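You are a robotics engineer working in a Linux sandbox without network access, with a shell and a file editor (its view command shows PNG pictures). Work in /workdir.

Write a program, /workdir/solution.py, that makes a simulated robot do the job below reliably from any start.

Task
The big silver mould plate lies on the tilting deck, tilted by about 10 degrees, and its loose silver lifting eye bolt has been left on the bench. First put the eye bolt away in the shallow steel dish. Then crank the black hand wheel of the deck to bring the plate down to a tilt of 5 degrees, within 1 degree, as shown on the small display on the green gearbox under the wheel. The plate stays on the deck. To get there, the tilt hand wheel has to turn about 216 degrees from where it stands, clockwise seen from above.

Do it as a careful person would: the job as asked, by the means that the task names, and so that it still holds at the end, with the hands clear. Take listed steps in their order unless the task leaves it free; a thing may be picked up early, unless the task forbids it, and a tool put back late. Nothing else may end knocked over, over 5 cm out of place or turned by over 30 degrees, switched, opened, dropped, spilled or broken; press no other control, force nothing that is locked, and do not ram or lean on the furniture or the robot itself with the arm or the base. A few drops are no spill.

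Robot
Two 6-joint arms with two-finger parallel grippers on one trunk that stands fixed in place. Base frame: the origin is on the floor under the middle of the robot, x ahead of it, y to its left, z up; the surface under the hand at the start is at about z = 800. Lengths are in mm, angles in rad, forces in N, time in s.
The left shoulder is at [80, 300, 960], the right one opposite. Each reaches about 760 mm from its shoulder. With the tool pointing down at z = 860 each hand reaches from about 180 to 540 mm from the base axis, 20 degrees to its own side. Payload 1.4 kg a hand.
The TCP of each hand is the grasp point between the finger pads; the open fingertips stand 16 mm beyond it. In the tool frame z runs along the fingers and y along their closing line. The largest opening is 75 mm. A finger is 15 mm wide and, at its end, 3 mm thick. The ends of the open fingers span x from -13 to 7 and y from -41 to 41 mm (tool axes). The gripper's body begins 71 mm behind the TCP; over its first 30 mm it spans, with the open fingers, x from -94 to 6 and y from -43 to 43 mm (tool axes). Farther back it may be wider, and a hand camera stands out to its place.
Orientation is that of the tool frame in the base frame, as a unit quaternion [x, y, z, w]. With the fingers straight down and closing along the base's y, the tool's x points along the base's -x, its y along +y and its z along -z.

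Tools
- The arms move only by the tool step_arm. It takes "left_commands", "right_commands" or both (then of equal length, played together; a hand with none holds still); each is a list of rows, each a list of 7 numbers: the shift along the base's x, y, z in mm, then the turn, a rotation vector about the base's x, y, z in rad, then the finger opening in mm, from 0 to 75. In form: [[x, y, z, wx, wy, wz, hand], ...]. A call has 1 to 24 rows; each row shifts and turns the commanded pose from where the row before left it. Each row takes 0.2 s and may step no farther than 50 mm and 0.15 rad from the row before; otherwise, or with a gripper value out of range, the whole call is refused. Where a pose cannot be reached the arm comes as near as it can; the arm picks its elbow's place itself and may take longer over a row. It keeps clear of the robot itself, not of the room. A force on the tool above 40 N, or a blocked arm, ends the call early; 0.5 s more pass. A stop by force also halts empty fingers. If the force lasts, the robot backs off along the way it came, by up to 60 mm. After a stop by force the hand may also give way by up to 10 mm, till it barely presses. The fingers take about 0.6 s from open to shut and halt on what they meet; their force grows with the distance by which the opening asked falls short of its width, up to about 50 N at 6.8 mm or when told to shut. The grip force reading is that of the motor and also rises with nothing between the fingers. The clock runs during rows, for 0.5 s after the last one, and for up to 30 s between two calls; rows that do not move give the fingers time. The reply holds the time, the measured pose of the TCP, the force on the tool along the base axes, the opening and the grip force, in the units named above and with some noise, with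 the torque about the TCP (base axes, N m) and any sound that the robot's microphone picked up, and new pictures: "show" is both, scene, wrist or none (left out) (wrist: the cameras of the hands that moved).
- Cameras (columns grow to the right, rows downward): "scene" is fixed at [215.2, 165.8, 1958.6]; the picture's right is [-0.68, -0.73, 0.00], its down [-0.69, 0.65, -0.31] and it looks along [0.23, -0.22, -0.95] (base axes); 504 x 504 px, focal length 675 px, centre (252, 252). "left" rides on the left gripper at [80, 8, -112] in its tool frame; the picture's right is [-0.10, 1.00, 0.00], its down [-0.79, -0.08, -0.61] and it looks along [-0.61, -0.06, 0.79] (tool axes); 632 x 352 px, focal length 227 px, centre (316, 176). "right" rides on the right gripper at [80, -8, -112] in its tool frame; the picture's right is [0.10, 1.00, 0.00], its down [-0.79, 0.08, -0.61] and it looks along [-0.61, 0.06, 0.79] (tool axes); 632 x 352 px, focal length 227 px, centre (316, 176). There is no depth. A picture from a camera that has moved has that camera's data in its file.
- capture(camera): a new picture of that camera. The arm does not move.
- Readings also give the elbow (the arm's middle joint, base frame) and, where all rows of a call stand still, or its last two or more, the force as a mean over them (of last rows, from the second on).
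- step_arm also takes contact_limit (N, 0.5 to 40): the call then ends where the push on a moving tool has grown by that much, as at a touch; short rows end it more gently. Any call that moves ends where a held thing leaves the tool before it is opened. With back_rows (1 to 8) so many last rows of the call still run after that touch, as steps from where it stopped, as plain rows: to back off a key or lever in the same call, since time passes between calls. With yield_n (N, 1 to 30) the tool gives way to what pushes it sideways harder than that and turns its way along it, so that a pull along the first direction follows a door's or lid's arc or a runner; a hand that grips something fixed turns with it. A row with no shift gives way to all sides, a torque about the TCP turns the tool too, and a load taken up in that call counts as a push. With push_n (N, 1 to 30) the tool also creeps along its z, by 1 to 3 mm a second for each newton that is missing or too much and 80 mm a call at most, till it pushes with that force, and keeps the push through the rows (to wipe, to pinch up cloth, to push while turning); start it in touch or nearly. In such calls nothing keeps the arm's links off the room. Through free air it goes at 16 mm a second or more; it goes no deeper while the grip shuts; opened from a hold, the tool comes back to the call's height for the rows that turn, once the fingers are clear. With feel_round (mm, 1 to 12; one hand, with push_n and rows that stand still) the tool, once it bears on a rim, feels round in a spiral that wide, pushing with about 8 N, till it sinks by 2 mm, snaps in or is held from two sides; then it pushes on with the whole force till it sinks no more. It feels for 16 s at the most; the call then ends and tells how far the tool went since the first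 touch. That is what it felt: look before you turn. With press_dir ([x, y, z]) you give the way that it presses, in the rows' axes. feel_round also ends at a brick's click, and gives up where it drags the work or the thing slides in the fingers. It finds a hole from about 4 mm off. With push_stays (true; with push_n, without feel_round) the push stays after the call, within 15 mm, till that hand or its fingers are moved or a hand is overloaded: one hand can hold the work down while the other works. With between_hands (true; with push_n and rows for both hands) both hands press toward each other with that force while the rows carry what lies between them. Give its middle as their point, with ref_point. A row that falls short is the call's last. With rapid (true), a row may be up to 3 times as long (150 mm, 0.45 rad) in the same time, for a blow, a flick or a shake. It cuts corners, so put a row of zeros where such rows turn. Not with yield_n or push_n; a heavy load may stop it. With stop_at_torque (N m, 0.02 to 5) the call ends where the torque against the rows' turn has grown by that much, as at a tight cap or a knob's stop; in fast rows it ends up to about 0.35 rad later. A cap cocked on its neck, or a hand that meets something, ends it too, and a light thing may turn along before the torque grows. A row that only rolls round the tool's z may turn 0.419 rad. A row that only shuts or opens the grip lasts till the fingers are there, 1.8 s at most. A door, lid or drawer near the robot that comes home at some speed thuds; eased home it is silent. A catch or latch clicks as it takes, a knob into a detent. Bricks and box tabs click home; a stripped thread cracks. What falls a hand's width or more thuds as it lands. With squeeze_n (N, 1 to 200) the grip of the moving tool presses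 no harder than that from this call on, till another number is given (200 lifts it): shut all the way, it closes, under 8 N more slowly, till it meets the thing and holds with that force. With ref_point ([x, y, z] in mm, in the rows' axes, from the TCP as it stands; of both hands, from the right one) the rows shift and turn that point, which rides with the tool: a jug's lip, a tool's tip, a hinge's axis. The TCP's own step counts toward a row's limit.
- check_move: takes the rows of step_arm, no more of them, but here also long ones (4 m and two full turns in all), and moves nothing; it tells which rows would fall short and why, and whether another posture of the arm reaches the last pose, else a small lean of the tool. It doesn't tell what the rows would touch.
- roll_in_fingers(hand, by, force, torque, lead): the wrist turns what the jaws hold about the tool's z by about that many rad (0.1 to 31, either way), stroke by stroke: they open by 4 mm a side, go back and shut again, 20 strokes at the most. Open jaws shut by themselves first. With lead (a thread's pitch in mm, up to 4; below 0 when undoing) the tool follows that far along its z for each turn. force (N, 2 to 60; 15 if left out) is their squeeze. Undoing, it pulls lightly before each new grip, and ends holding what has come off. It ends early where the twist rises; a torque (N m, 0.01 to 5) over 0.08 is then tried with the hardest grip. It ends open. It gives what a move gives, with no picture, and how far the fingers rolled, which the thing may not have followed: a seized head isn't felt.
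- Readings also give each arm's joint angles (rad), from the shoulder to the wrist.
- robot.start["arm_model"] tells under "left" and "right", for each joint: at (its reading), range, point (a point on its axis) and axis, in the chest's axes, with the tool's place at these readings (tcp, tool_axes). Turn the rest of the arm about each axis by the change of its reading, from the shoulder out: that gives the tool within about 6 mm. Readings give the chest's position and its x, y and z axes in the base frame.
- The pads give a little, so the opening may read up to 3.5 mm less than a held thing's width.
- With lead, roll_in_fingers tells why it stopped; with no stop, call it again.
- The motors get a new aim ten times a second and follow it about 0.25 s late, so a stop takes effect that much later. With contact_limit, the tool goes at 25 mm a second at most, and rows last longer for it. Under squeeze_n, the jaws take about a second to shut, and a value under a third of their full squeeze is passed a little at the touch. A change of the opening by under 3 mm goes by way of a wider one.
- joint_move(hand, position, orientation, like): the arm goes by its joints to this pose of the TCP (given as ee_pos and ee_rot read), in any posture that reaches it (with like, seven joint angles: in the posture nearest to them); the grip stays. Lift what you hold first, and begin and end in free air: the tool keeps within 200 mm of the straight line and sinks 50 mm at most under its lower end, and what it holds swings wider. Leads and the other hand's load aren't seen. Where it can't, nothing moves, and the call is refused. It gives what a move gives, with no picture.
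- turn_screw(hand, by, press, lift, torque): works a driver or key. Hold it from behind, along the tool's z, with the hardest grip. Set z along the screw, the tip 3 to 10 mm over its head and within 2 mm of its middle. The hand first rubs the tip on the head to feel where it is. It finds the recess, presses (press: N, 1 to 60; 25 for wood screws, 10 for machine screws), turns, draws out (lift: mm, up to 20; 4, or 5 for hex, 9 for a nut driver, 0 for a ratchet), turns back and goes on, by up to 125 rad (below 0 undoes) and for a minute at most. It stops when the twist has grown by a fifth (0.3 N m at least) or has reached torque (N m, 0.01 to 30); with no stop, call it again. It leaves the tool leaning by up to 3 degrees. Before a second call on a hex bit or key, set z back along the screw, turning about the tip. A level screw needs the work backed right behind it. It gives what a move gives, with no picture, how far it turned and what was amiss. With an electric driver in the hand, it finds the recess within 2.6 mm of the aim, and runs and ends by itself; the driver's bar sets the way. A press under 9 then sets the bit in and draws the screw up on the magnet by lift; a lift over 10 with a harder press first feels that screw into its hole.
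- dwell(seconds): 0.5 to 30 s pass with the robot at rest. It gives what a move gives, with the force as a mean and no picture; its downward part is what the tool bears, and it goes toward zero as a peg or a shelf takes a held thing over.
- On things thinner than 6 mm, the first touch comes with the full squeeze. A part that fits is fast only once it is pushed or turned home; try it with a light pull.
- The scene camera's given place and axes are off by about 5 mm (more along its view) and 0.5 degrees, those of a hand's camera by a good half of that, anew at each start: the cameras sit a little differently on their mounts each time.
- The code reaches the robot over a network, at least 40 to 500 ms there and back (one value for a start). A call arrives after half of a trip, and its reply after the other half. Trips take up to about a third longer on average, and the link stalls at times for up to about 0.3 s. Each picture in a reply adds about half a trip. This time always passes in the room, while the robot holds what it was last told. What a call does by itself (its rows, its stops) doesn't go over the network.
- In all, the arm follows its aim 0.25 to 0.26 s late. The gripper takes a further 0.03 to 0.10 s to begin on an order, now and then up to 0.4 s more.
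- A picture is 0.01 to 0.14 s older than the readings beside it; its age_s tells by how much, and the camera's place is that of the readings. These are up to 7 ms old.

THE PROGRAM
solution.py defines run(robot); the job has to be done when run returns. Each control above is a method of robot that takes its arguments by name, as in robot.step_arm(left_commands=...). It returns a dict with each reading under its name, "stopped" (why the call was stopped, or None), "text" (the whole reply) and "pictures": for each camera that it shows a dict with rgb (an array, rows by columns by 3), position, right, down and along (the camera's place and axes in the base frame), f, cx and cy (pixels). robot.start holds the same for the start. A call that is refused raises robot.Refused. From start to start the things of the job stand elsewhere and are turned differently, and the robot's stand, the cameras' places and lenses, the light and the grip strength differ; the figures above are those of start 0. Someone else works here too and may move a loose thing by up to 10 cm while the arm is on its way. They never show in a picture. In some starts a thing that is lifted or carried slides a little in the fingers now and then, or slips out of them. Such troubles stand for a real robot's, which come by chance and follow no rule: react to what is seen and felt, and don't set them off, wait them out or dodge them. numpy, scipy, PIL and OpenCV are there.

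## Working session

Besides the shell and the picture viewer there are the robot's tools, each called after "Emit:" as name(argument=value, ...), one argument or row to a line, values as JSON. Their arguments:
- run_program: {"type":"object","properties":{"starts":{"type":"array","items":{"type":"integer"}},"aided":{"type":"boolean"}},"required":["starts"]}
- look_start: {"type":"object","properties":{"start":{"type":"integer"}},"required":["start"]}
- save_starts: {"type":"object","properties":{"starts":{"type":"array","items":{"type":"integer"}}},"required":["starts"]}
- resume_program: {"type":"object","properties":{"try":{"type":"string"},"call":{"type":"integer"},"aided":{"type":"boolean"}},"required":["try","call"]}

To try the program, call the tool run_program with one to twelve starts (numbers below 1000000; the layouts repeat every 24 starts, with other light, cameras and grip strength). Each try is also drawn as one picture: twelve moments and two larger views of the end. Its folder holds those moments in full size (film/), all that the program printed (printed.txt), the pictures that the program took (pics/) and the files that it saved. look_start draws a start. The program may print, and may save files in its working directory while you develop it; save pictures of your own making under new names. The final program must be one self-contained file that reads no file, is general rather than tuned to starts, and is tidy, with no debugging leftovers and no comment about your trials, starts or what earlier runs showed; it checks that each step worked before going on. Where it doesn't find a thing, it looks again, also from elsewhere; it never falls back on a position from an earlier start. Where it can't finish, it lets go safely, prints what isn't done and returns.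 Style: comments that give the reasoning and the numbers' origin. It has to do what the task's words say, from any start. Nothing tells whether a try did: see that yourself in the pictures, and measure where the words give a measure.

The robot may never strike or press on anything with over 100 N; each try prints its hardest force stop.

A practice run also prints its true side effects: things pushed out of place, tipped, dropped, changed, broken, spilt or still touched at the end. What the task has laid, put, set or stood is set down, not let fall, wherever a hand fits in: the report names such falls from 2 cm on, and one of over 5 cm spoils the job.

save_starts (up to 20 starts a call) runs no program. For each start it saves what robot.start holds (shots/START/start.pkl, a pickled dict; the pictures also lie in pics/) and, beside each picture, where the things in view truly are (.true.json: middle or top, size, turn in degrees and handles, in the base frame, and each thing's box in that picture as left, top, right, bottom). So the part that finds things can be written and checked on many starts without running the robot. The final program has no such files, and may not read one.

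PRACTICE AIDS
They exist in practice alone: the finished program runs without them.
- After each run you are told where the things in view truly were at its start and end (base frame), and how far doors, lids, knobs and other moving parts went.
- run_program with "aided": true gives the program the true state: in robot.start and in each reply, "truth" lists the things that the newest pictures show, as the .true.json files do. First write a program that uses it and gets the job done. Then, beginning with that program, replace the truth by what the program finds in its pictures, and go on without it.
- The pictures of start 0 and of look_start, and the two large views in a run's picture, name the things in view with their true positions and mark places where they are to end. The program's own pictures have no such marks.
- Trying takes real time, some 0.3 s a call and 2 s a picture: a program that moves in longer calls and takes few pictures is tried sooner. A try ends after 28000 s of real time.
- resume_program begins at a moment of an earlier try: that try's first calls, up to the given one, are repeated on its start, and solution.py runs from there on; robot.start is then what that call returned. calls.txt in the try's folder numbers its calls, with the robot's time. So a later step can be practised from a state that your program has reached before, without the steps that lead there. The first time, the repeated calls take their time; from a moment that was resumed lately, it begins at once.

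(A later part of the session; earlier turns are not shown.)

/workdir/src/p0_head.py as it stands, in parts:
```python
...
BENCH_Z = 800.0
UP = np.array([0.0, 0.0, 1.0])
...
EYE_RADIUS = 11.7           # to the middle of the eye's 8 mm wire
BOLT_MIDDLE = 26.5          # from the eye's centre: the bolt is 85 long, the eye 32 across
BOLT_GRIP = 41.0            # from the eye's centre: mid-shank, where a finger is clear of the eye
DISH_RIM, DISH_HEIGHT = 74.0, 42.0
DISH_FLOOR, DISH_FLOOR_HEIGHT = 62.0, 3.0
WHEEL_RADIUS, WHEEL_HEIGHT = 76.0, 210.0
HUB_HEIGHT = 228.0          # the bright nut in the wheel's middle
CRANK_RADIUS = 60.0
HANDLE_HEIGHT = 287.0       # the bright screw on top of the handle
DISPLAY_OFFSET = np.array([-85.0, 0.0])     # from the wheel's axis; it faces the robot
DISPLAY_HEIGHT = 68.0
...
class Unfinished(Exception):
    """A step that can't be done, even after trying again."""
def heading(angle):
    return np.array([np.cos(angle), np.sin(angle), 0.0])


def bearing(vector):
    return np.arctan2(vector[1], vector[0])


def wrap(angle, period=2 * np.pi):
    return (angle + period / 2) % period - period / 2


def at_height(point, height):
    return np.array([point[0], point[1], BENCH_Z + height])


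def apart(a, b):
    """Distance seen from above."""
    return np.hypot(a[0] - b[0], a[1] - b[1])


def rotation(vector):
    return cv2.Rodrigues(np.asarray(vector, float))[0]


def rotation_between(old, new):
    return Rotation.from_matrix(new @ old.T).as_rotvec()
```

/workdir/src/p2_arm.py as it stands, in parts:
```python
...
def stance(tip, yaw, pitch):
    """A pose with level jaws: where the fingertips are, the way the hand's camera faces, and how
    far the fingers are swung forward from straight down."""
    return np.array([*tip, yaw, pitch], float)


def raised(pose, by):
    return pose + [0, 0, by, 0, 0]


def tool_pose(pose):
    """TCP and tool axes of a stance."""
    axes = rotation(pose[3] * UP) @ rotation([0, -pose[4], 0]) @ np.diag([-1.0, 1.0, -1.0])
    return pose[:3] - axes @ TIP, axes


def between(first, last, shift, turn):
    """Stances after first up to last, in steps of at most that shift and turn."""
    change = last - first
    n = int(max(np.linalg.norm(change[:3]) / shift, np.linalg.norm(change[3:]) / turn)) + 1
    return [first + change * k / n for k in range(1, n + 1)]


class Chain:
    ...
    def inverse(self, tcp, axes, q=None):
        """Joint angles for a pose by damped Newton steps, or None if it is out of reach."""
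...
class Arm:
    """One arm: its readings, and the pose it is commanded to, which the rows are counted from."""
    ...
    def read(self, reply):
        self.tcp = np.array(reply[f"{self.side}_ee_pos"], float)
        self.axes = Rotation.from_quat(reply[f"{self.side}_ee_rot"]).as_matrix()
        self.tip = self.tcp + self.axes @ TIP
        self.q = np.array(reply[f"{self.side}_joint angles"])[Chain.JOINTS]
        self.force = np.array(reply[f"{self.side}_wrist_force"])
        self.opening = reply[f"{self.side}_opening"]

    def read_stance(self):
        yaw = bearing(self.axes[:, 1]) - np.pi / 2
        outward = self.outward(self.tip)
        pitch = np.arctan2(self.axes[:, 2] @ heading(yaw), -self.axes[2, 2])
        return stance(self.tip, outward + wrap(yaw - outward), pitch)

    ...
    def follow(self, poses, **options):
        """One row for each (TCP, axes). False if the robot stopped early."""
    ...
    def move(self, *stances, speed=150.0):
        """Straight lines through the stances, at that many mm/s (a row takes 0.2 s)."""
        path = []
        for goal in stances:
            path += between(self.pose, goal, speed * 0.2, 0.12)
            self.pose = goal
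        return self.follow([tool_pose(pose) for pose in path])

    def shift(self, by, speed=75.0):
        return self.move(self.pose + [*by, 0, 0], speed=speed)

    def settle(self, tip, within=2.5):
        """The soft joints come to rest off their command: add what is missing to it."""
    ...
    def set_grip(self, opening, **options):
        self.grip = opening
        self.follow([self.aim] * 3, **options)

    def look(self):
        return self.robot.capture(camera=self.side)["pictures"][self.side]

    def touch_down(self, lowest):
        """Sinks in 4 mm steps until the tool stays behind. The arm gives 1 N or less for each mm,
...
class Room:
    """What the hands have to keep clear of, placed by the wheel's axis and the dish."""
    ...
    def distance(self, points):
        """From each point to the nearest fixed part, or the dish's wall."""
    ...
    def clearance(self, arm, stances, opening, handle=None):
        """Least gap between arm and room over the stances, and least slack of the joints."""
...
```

```bash
cd /workdir; cat > src/p1_vision.py <<'E'

# -------------------------------------------------------------------------------------- seeing

def shade(picture):
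    """Log brightness: in it, contrasts are the same in dim and in bright light."""
    return np.log(picture["rgb"].astype(np.float32).mean(axis=2) + 10)


def sample(picture, image, points):
    """The image's values at a grid of points in the room, and which of them are in view."""
    ray = points - picture["position"]
    scale = picture["f"] / np.maximum(ray @ picture["along"], 1.0)
    u = (picture["cx"] - 0.5 + scale * (ray @ picture["right"])).clip(-9, 2000).astype(np.float32)
    v = (picture["cy"] - 0.5 + scale * (ray @ picture["down"])).clip(-9, 2000).astype(np.float32)
    seen = (u >= 0) & (v >= 0) & (u <= image.shape[1] - 1) & (v <= image.shape[0] - 1)
    return cv2.remap(image, u, v, cv2.INTER_LINEAR, borderMode=cv2.BORDER_REPLICATE), seen


def square(half, step):
    """The two coordinates of a square grid round zero."""
    ticks = np.arange(-int(half / step), int(half / step) + 1) * step
    return np.meshgrid(ticks, ticks)


def level_grid(middle, half, step):
    x, y = square(half, step)
    return np.dstack([x, y, 0 * x]) + middle


def blur(image, sigma):
    return cv2.GaussianBlur(image, (0, 0), sigma)


def bump(x, width):
    return np.exp(-(x / width) ** 2)


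def peak(score):
    return np.unravel_index(np.argmax(score), score.shape)


def correlate(image, kernel):
    return cv2.filter2D(image.astype(np.float32), -1, kernel.astype(np.float32),
                        borderType=cv2.BORDER_CONSTANT)


def match(image, pattern, inside, noise):
    """Normalised correlation with a pattern; contrast under the noise level counts for little."""
    weight = inside / inside.sum()
    pattern = pattern - (weight * pattern).sum()
    pattern = pattern / np.sqrt((weight * pattern ** 2).sum())
    variance = correlate(image ** 2, weight) - correlate(image, weight) ** 2
    return correlate(image, weight * pattern) / np.sqrt(np.maximum(variance, 0) + noise ** 2)


def find_wheel(picture):
    """The wheel's axis and the top of its handle, from above: a black disc with a bright nut in
    its middle, and a bright screw one crank radius from that. None if they aren't seen."""
    image = shade(picture)
    points = level_grid(at_height((550, 0), WHEEL_HEIGHT), 400, 2.0)
    view, seen = sample(picture, image, points)
    radius = np.hypot(*square(90, 2.0))
    light = np.clip(view - np.percentile(view[seen], 75), -1.0, -0.3)
    disc = match(light, radius > WHEEL_RADIUS, (radius > 16) & (radius < 88), 0.05)
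    nut = match(view, radius < 7, radius < 40, 0.05)
    score = np.minimum(cv2.dilate(disc, np.ones((7, 7))), nut) * seen
    if score.max() < 0.5:
        return None

    def spots(middle, height, half, size):
        near = level_grid(at_height(middle, height), half, 0.5)
        r = np.hypot(*square(12, 0.5))
        return near, match(sample(picture, image, near)[0], bump(r, size), r < 1.8 * size, 0.1)

    near, score = spots(points[peak(score)], HUB_HEIGHT, 30, 6.5)
    hub = near[peak(score)]
    near, score = spots(hub, HANDLE_HEIGHT, 100, 5.0)
    score *= bump(np.linalg.norm((near - hub)[..., :2], axis=2) - CRANK_RADIUS, 12)
    return (hub, near[peak(score)]) if score.max() > 0.35 else None


def wire(distance):
    """Shade across the bolt's round steel: a highlight between two dark flanks."""
    return bump(distance, 2.4) - 0.7 * bump(abs(distance) - 4.6, 2.0)


def find_bolt(picture, around, reach, least=0.4):
    """The centre of the bolt's eye and the way its shank points, in the level plane of around."""
    points = level_grid(around, reach + 70, 1.0)
    view, seen = sample(picture, shade(picture), points)
    ridges = np.clip(blur(view, 1.0) - blur(view, 4.0), -0.2, 0.2) * seen
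    radius = np.hypot(*square(22, 1.0))
    eyes = match(ridges, wire(radius - EYE_RADIUS), radius < 22, 0.02)
    eyes *= (eyes == cv2.dilate(eyes, np.ones((9, 9)))) & (np.hypot(*square(reach + 70, 1.0)) < reach)
    along, across = np.meshgrid(np.arange(20.0, 60.0, 2), np.arange(-10.0, 11.0))
    profile = wire(across) - wire(across).mean()
    yaws = np.radians(np.arange(0.0, 360.0, 2))[:, None, None]
    du = along * np.cos(yaws) - across * np.sin(yaws)
    dv = along * np.sin(yaws) + across * np.cos(yaws)
    best, found = least, None
    for index in np.argsort(-eyes, axis=None)[:25]:
        row, column = np.unravel_index(index, eyes.shape)
        strips = cv2.remap(ridges, (column + du).reshape(len(yaws), -1).astype(np.float32),
                           (row + dv).reshape(len(yaws), -1).astype(np.float32), cv2.INTER_LINEAR)
        shanks = (strips @ profile.ravel() / profile.size / profile.std()
                  / np.hypot(strips.std(axis=1), 0.02))
        score = np.sqrt(max(eyes[row, column] * shanks.max(), 0))
        if score > best:
            best, found = score, (points[row, column], yaws.ravel()[shanks.argmax()])
    SCORES.append(best)
    return found
SCORES=[]

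def find_dish(picture, around, reach, least=0.2):
    image, step = shade(picture), 1.5
    x, y = square(95, step)
    radius = np.hypot(x, y)
    score = 0
    for size, height in ((DISH_RIM, DISH_HEIGHT), (DISH_FLOOR, DISH_FLOOR_HEIGHT)):
        points = level_grid(around + height * UP, reach + 95, step)
        view, seen = sample(picture, image, points)
        gy, gx = np.gradient(blur(view, 0.8) - blur(view, 2.5), step)
        edges = (gx + 1j * gy) ** 2
        edges = edges / (abs(edges) + 0.008 ** 2) * seen
        ring = bump(radius - size, 3.0)
        ring = ring / ring.sum() * np.exp(2j * np.arctan2(y, x))
        score = score + (correlate(edges.real, ring.real) + correlate(edges.imag, ring.imag)) / 2
    score = score * (np.hypot(*square(reach + 95, step)) < reach)
    SCORES.append(score.max())
    return at_height(points[peak(score)], 0) if score.max() > least else None


def find_handle(picture, top):
    """The top of the crank handle, seen from the side near where it is expected: a black club
    against the room. Its size in the picture gives its distance."""
    ray = top - picture["position"]
    sideways = heading(bearing(ray) + np.pi / 2)
    across, up = square(85, 0.7)
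    points = top - 25 * UP + across[..., None] * sideways + up[..., None] * UP
    view, _ = sample(picture, shade(picture), points)
    view = np.clip(view - np.percentile(view, 60), -1.5, -0.3)
    near = (abs(across) < 40) & (abs(up) < 35)
    u, v = square(48, 0.7)
    best, found = 0.6, None
    for size, lean in itertools.product(1.025 ** np.arange(-8, 9), np.radians((-7, -3.5, 0, 3.5, 7))):
        x = (u * np.cos(lean) - v * np.sin(lean)) / size
        below = 25 - (u * np.sin(lean) + v * np.cos(lean)) / size
        outside = np.maximum(abs(x) - np.interp(below, (0, 9, 22, 62), (7, 10.3, 11, 6.3)), -below)
        score = match(view, np.clip(outside, -0.7, 0.7), (outside < 6) & (below < 54), 0.05) * near
        if score.max() > best:
            best = score.max()
            seen = points[peak(score)] + 25 * size * UP
            found = picture["position"] + (seen - picture["position"]) / size
    SCORES.append(best)
    return found


def read_display(picture, expected):
    return None
E
cat > src/p3_job.py <<'E'


# ------------------------------------------------------------------------------------- the job

CARRY = DISH_HEIGHT + 22    # fingertips over the bench: clear of the rim, but no higher
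HOVER = 24.0                # last look before touching down
BOLT_OPENING = 36.0         # 14 mm to spare on each side of the shank


class Job:
    def __init__(self, robot):
        self.robot = robot
        self.left, self.right = Arm(robot, "left"), Arm(robot, "right")
        self.room = self.handle = None

    def scene(self):
        return self.robot.capture(camera="scene")["pictures"]["scene"]

    def rest_pose(self, arm, swing=0.0):
        """Drawn in toward the shoulder, out of the scene camera's way and the other arm's."""
        yaw = (0.3 + swing) * (1 if arm is self.left else -1)
        return stance(at_height(arm.chain.points[0] + 240 * heading(yaw), 130), yaw, 0.0)

    def travel(self, arm, goal, speed=150.0):
        """To the goal by the first of some simple routes that keeps clear, else by the clearest."""
        start = arm.pose
        middle = (start + goal) / 2
        middle[2] = max(start[2], goal[2])
        back = np.r_[-heading(arm.outward(middle[:3])), 0, 0]
        routes = [[], [middle], [np.r_[start[:2], middle[2], start[3:]], middle],
                  [np.r_[start[:2], middle[2], goal[3:]]], [np.r_[goal[:2], middle[2], start[3:]]]]
        routes += [[middle + [-by, 0, 0, 0, 0]] for by in (50, 110)]
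        routes += [[raised(start + by * back, lift), raised(goal + by * back, lift)]
                   for by, lift in ((50, 0), (0, 50), (100, 30))]
        enough = min(25, self.room.clearance(arm, [start, goal], arm.grip, self.handle)[0] - 3)
        best, choice = -np.inf, None
        for route in routes:
            corners = [start, *route, goal]
            path = [pose for a, b in zip(corners, corners[1:]) for pose in between(a, b, 25, 0.2)]
            gap, _ = self.room.clearance(arm, path, arm.grip, self.handle)
            if gap > best:
                best, choice = gap, route
            if gap >= enough:
                break
        print(f"travel {arm.side} via {len(choice or [])} gap {best:.0f} enough {enough:.0f}")
        if best < min(enough, 0):
            raise Unfinished(f"the {arm.side} hand has no clear way")
        return arm.move(*choice, goal, speed=speed)

    def survey(self):
        for swing in (0.0, 0.5):
            for arm in (self.right, self.left):
                arm.move(self.rest_pose(arm, swing))
            picture = self.scene()
            wheel = find_wheel(picture)
            dish = find_dish(picture, at_height((500, -150), 0), 330)
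            if wheel and dish is not None:
                self.room, self.handle = Room(wheel[0]), wheel[1]
                self.room.dish = dish
                return
        raise Unfinished("the wheel or the dish is not to be seen")

    # The eye bolt

    def placings(self, pitch):
        """Stances that lay the held bolt in the dish's middle, as (cost, stance)."""

    def plan_placing(self, pitch, ahead, near=None):
        arm, dish = self.right, self.room.dish
        away = heading(bearing(dish - self.room.wheel))
        best, choice = np.inf, None
        near = arm.outward(dish) if near is None else near
        options = [(abs(arm.outward(dish) + swing - near) * 4 + abs(swing) * 3 + abs(tilt) * 50 + aside * 0.5,
                    swing, tilt, aside) for swing in (0, -0.4, 0.4, -0.8, 0.8, 1.2)
                   for tilt in (0, 0.15, 0.3, -0.15) for aside in (0, 10)]
        for cost, swing, tilt, aside in sorted(options):
            if cost >= best:
                break
            yaw = arm.outward(dish) + swing
            pose = stance(at_height(dish + aside * away - ahead * heading(yaw), DISH_FLOOR_HEIGHT),
                          yaw, pitch + tilt)
            cost += self.risk(arm, [pose, raised(pose, CARRY)], 24)
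            if cost < best:
                best, choice = cost, pose
        return best, choice

    def risk(self, arm, stances, opening):
        """Zero with 25 mm of room and 0.3 rad of joint travel to spare; a mm short counts 1."""
        gap, slack = self.room.clearance(arm, stances, opening, self.handle)
        return max(25 - gap, 0) + 3 * max(8 - gap, 0) + 80 * max(0.3 - slack, 0)

    def plan_grasp(self, eye, along):
        arm = self.right
        grip = at_height(eye + BOLT_GRIP * heading(along), 0)
        outward = arm.outward(grip)
        best, choice = np.inf, None
        for pitch in (0.35, 0.2, 0.5, 0.05, 0.63):
            later = self.plan_placing(pitch, 0)[0] + 15 * abs(pitch - 0.3)
            for flip, skew in itertools.product((0, np.pi), (0, -0.3, 0.3)):
                swing = wrap(along + flip + skew - outward)
                cost = later + 2 * abs(swing) + 25 * abs(skew)
                if cost < best and abs(swing) < 2.1:
                    pose = stance(grip, outward + swing, pitch)
                    cost += self.risk(arm, [pose, raised(pose, CARRY)], BOLT_OPENING)
                    if cost < best:
                        best, choice = cost, pose
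        print("grasp", choice, best)
        return choice

    def pick_bolt(self, eye, along):
        """Returns how far the bolt's middle lies ahead of the fingers, or None if it isn't held."""
        arm = self.right
        arm.grip = BOLT_OPENING
        bench, plan, height = BENCH_Z, None, CARRY
        for _ in range(14):
            grip = eye + BOLT_GRIP * heading(along)
            if plan is None or apart(grip, plan) > 30 or abs(wrap(along - planned_along)) > 0.3:
                plan, planned_along, height = self.plan_grasp(eye, along), along, CARRY
                if plan is None:
                    raise Unfinished("the eye bolt is out of reach")
                if arm.tip[2] < bench + CARRY - 10:
                    arm.shift((bench + CARRY - arm.tip[2]) * UP)
                self.travel(arm, raised(plan, CARRY))
            else:
                yaw = plan[3] + wrap(along - planned_along)
                target = np.r_[grip[:2], bench + max(height, 12)]
                if arm.tip[2] < bench + 6:
                    arm.shift(18 * UP)
                arm.move(stance(arm.pose[:3] + target - arm.tip, yaw, plan[4]), speed=75)
                arm.settle(target)
                if height == 0:
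                    if not arm.touch_down(bench - 20):
                        return None
                    bench = arm.tip[2]
            seen = find_bolt(arm.look(), np.r_[arm.tip[:2], bench + 5], 160)
            print("pick", height, "tip", arm.tip, seen, SCORES[-1])
            if seen is None:
                return None
            eye, along = seen
            miss = eye + BOLT_GRIP * heading(along) - arm.tip
            lengthwise, sideways = miss @ heading(along), miss @ heading(along + np.pi / 2)
            print("   miss", lengthwise, sideways, np.degrees(wrap(along - arm.pose[3], np.pi)))
            if height == 0 and abs(lengthwise) < 9 and abs(sideways) < 8:
                break
            height = HOVER if height == CARRY or np.hypot(lengthwise, sideways) > 18 else 0
        else:
            return None
        arm.set_grip(0)
        print("shut", arm.opening)
        if arm.opening < 3:
            return None
        return (eye + BOLT_MIDDLE * heading(along) - arm.tip) @ heading(arm.pose[3])

    def place_bolt(self, ahead):
        arm = self.right
        pitch, bench = arm.pose[4], arm.tip[2]
        if not arm.shift((CARRY + 8) * UP) or arm.opening < 3:
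            return
        for _ in range(4):
            _, plan = self.plan_placing(pitch, ahead, arm.pose[3])
            if plan is None:
                raise Unfinished("the dish is out of reach")
            plan[2] += bench - BENCH_Z
            over = raised(plan, CARRY)
            if not (self.travel(arm, over, speed=120) and arm.settle(over[:3], 4)):
                return
            dish = find_dish(arm.look(), np.r_[self.room.dish[:2], bench], 130)
            print("place", plan, "tip", arm.tip, "dish", dish, SCORES[-1], arm.opening)
            if dish is None:
                break
            moved, self.room.dish = apart(dish, self.room.dish), dish
            if moved < 8:
                break
        arm.shift((plan[2] + 16 - arm.tip[2]) * UP)
        arm.look()
        print("touch", arm.touch_down(plan[2] - 25), arm.tip, arm.force)
        arm.look()
        arm.set_grip(24)
        arm.shift((CARRY + 10) * UP)
        arm.look()

    def stow_bolt(self):
        arm = self.right
        for _ in range(5):
            picture = self.scene()
            dish = find_dish(picture, self.room.dish, 150)
            bolt = find_bolt(picture, at_height((450, -100), 5), 380)
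            print("scene", dish, bolt, SCORES[-2:])
            self.room.dish = dish
            if apart(bolt[0] + BOLT_MIDDLE * heading(bolt[1]), dish) < 45:
                return
            ahead = self.pick_bolt(*bolt)
            if ahead is not None:
                self.place_bolt(ahead)
            arm.set_grip(BOLT_OPENING)
            if arm.tip[2] < BENCH_Z + CARRY:
                arm.shift((BENCH_Z + CARRY - arm.tip[2]) * UP)
            self.travel(arm, self.rest_pose(arm))
        raise Unfinished("bolt")

    # The wheel

    def look_at_display(self):
        arm = self.left
        display = at_height(self.room.wheel[:2] + DISPLAY_OFFSET, DISPLAY_HEIGHT)
        self.travel(arm, stance(display + [-55, 10, 60], -0.2, 0.7))
        return read_display(arm.look(), display)

    def plan_crank(self, turn):
        arm, wheel = self.left, self.room.wheel
        first = bearing(self.handle - wheel)
        circle = [at_height(wheel + CRANK_RADIUS * heading(angle), HANDLE_HEIGHT)
                  for angle in first + np.linspace(0, np.clip(turn, -6.3, 6.3), 13)]
        best, choice = np.inf, None
        for pitch, swing in itertools.product(np.radians((55, 60, 65, 70, 75, 80)), (0, -0.25, 0.25)):
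            yaw = arm.outward(wheel) + swing
            path = [stance(top + 20 * heading(yaw) - 28 * UP, yaw, pitch) for top in circle]
            gap, slack = self.room.clearance(arm, path, 75)
            cost = max(25 - gap, 0) + 60 * max(0.5 - slack, 0) + 10 * abs(swing) + pitch
            if cost < best:
                best, choice = cost, path[0]
                info = gap, slack
        print("crank plan", choice, best, info)
        return choice

    def take_handle(self, turn):
        arm = self.left
        plan = self.plan_crank(turn)
        forward, hold = heading(plan[3]), plan[:3] - self.handle
        arm.grip = 75.0
        self.travel(arm, stance(plan[:3] - 110 * forward + 10 * UP, *plan[3:]))
        top = self.handle
        for gap in (55, 0, None):
            seen = find_handle(arm.look(), top)
            print("handle", top, seen, SCORES[-1])
            if seen is None:
                return None
            top = seen
            if gap is not None:
                target = top + hold - gap * forward
                arm.shift(target - arm.tip)
                arm.settle(target, 4)
        arm.set_grip(0, squeeze_n=25)
        print("grip", arm.opening)
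        return top

    def crank(self, turn, top):
        arm = self.left
        stiffness = np.array([80, 80, 80, 20, 10, 10]) * 1000.0
        axes = arm.axes
        inside = axes.T @ (top - 22 * UP - arm.tcp) * [1, 0, 1]
        angle = bearing(self.handle - self.room.wheel)
        centre = arm.tcp + axes @ inside - CRANK_RADIUS * heading(angle)
        goal, way, push = angle + turn, np.sign(turn), 12.0
        for _ in range(30):
            if way * (goal - angle) < 0.06:
                break
            stroke = min(abs(goal - angle), 0.5)
            poses, q = [], arm.q
            for aim in angle + way * np.linspace(0, stroke, int(stroke / 0.1) + 2)[1:]:
                q = arm.chain.inverse(centre + CRANK_RADIUS * heading(aim) - axes @ inside, axes, q)
                lever = arm.chain.forward(q)[3][:3].T @ heading(aim + way * np.pi / 2)
                pose = arm.chain.forward(q + push * lever / stiffness)[:2]
                last = poses[-1] if poses else arm.aim
                n = int(max(np.linalg.norm(pose[0] - last[0]) / 15, np.linalg.norm(rotation_between(last[1], pose[1])) / 0.07)) + 1
                poses += [(last[0] + (pose[0] - last[0]) * k / n, rotation(rotation_between(last[1], pose[1]) * k / n) @ last[1]) for k in range(1, n + 1)]
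            if not arm.follow(poses):
                break
            now = arm.tcp + arm.axes @ inside - centre
            angle = aim + wrap(bearing(now) - aim)
            lag = way * (aim - angle) * CRANK_RADIUS
            print(f"crank {np.degrees(angle):.0f} lag {lag:.1f} push {push:.1f} r {np.hypot(*now[:2]):.1f} z {now[2]:.1f}", arm.force, np.degrees(rotation_between(axes, arm.axes)), arm.opening)
            push = np.clip(push + 0.6 * lag / (lever ** 2 / stiffness).sum(), 0, 25)
        relaxed = arm.read_stance()
        last, pose = arm.aim, tool_pose(relaxed)
        arm.follow([(last[0] + (pose[0] - last[0]) * k / 5, rotation(rotation_between(last[1], pose[1]) * k / 5) @ last[1]) for k in range(1, 6)])
        arm.pose = relaxed
        arm.set_grip(75)
        arm.look()
        arm.shift(-120 * heading(relaxed[3]) + 15 * UP)
        self.handle = at_height(self.room.wheel + CRANK_RADIUS * heading(angle), HANDLE_HEIGHT)

    def tilt_deck(self):
        self.look_at_display()
        turn = np.radians(-216)
        top = self.take_handle(turn)
        self.crank(turn, top)
        self.look_at_display()
        self.travel(self.left, self.rest_pose(self.left))
        print(find_wheel(self.scene()), self.handle)


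def run(robot):
    job = Job(robot)
    job.survey()
    job.stow_bolt()
    job.tilt_deck()
E
cat > dev/wrap.py <<'E'

# ---- practice only: keep every reply that has a picture
import pickle as _pk, sys as _sys
np.set_printoptions(precision=1,suppress=True,linewidth=170)
_run=run
def run(robot):
    log=[('start',robot.start,{})]
    class W:
        def __getattr__(s,k): return getattr(robot,k)
        def step_arm(s,**k):
            s.last=robot.step_arm(**k); return s.last
        def capture(s,**k):
            r=robot.capture(**k); f=_sys._getframe(2)
            log.append((f.f_code.co_name,r,{a:b for a,b in f.f_locals.items() if isinstance(b,(int,float,np.ndarray))})); return r
    try: _run(W())
    finally: _pk.dump(log,open('log.pkl','wb'))
E
cat > dev/build.sh <<'E'
cd /workdir; cat src/p0_head.py src/p1_vision.py src/p2_arm.py src/p3_job.py "$@" > solution.py
E
cat > dev/t4.py <<'E'
import sys,json,os,time,pickle
exec(open('src/p0_head.py').read()+open('src/p1_vision.py').read())
np.set_printoptions(precision=0,suppress=True,linewidth=150)
for i in sorted(map(int,os.listdir('shots'))):
    s=pickle.load(open(f'shots/{i}/start.pkl','rb')); p=s['pictures']['scene']
    t={x['name']:x for x in json.load(open(f'shots/{i}/pics/000_scene.true.json'))['things']}
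    t0=time.time()
    b=find_bolt(p,at_height((450,-100),5),380,0); d=find_dish(p,at_height((500,-150),0),330,0); tb=t['eye bolt']
    print(i,f'B {SCORES[-2]:.2f}',(b[0]+26.5*heading(b[1])-tb['centre'])[:2],round((np.degrees(b[1])-tb['yaw']+180)%360-180),f'D {SCORES[-1]:.2f}',(d-t['steel parts dish']['centre'])[:2],end=' || ' if i%3<2 else '\n')
E
time python3 dev/t4.py; sh dev/build.sh dev/wrap.py
```

```text
0 B 0.56 [2. 7.] -1 D 0.58 [3. 2.] || 1 B 0.66 [ 5. -0.] 1 D 0.54 [102. 336.] || 2 B 0.53 [ 7. -7.] 1 D 0.54 [16. -7.]
3 B 0.73 [-8. -4.] 0 D 0.58 [-4. -5.] || 4 B 0.66 [11.  6.] 0 D 0.55 [16.  8.] || 5 B 0.79 [ -4. -13.] 1 D 0.57 [  0. -11.]
6 B 0.77 [5. 0.] 0 D 0.57 [9. 0.] || 7 B 0.47 [-148. -304.] 50 D 0.53 [104. 276.] || 8 B 0.46 [11.  2.] 0 D 0.60 [14.  4.]
9 B 0.48 [6. 2.] -2 D 0.56 [12. -4.] || 10 B 0.76 [-4.  1.] 0 D 0.50 [-4. -3.] || 11 B 0.79 [6. 3.] 0 D 0.59 [10.  3.]
12 B 0.74 [-1. -3.] 1 D 0.56 [ 4. -4.] || 13 B 0.82 [14. -9.] 1 D 0.45 [128. 308.] || 14 B 0.68 [9. 8.] 1 D 0.52 [11.  8.]
15 B 0.69 [1. 2.] -1 D 0.60 [1. 0.] || 16 B 0.64 [1. 1.] -1 D 0.47 [ 4. -1.] || 17 B 0.78 [1. 6.] 0 D 0.63 [ 4. 12.]
18 B 0.68 [ 1. -4.] 0 D 0.51 [ 1. -8.] || 19 B 0.68 [-3. -9.] 0 D 0.51 [  0. -12.] || 20 B 0.46 [138. 363.] -122 D 0.69 [ 5. -6.]
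21 B 0.77 [  5. -11.] 0 D 0.64 [  3. -15.] || 22 B 0.54 [18.  3.] 0 D 0.60 [21. -0.] || 23 B 0.51 [ 8. 14.] 0 D 0.45 [11. 14.]
24 B 0.44 [323. -86.] -123 D 0.62 [ 15. -13.] || 25 B 0.79 [ -4. -21.] -1 D 0.45 [  0. -23.] || 26 B 0.48 [-9.  8.] 1 D 0.61 [-2. 10.]
27 B 0.84 [-4. -4.] 0 D 0.59 [ 4. -5.] || 28 B 0.73 [7. 9.] 0 D 0.52 [8. 8.] || 29 B 0.80 [4. 8.] 1 D 0.62 [10.  6.]
30 B 0.61 [-32. -26.] -90 D 0.58 [ 0. -1.] || 31 B 0.71 [-2. -5.] 0 D 0.57 [ 0. -6.] || 32 B 0.65 [-2. -2.] 0 D 0.65 [ 2. -2.]
33 B 0.71 [-9.  9.] 0 D 0.53 [-4. 10.] || 34 B 0.82 [-7. -3.] 0 D 0.53 [-3. -4.] || 35 B 0.72 [3. 9.] 0 D 0.62 [8. 8.]
36 B 0.64 [4. 2.] -1 D 0.54 [9. 2.] || 37 B 0.66 [9. 8.] -1 D 0.49 [176. 322.] || 38 B 0.42 [ 314. -144.] -125 D 0.56 [-7. 13.]
39 B 0.52 [-6.  5.] -1 D 0.57 [-2.  4.] || 40 B 0.70 [ 9. -5.] 1 D 0.56 [ 14. -12.] || 41 B 0.70 [ 9. -3.] 0 D 0.58 [10. -8.]
42 B 0.79 [-12.  -2.] 0 D 0.63 [-6. -2.] || 43 B 0.79 [-12.   5.] 0 D 0.48 [-9.  0.] || 
real	0m22.358s
user	0m20.603s
sys	0m0.436s
```

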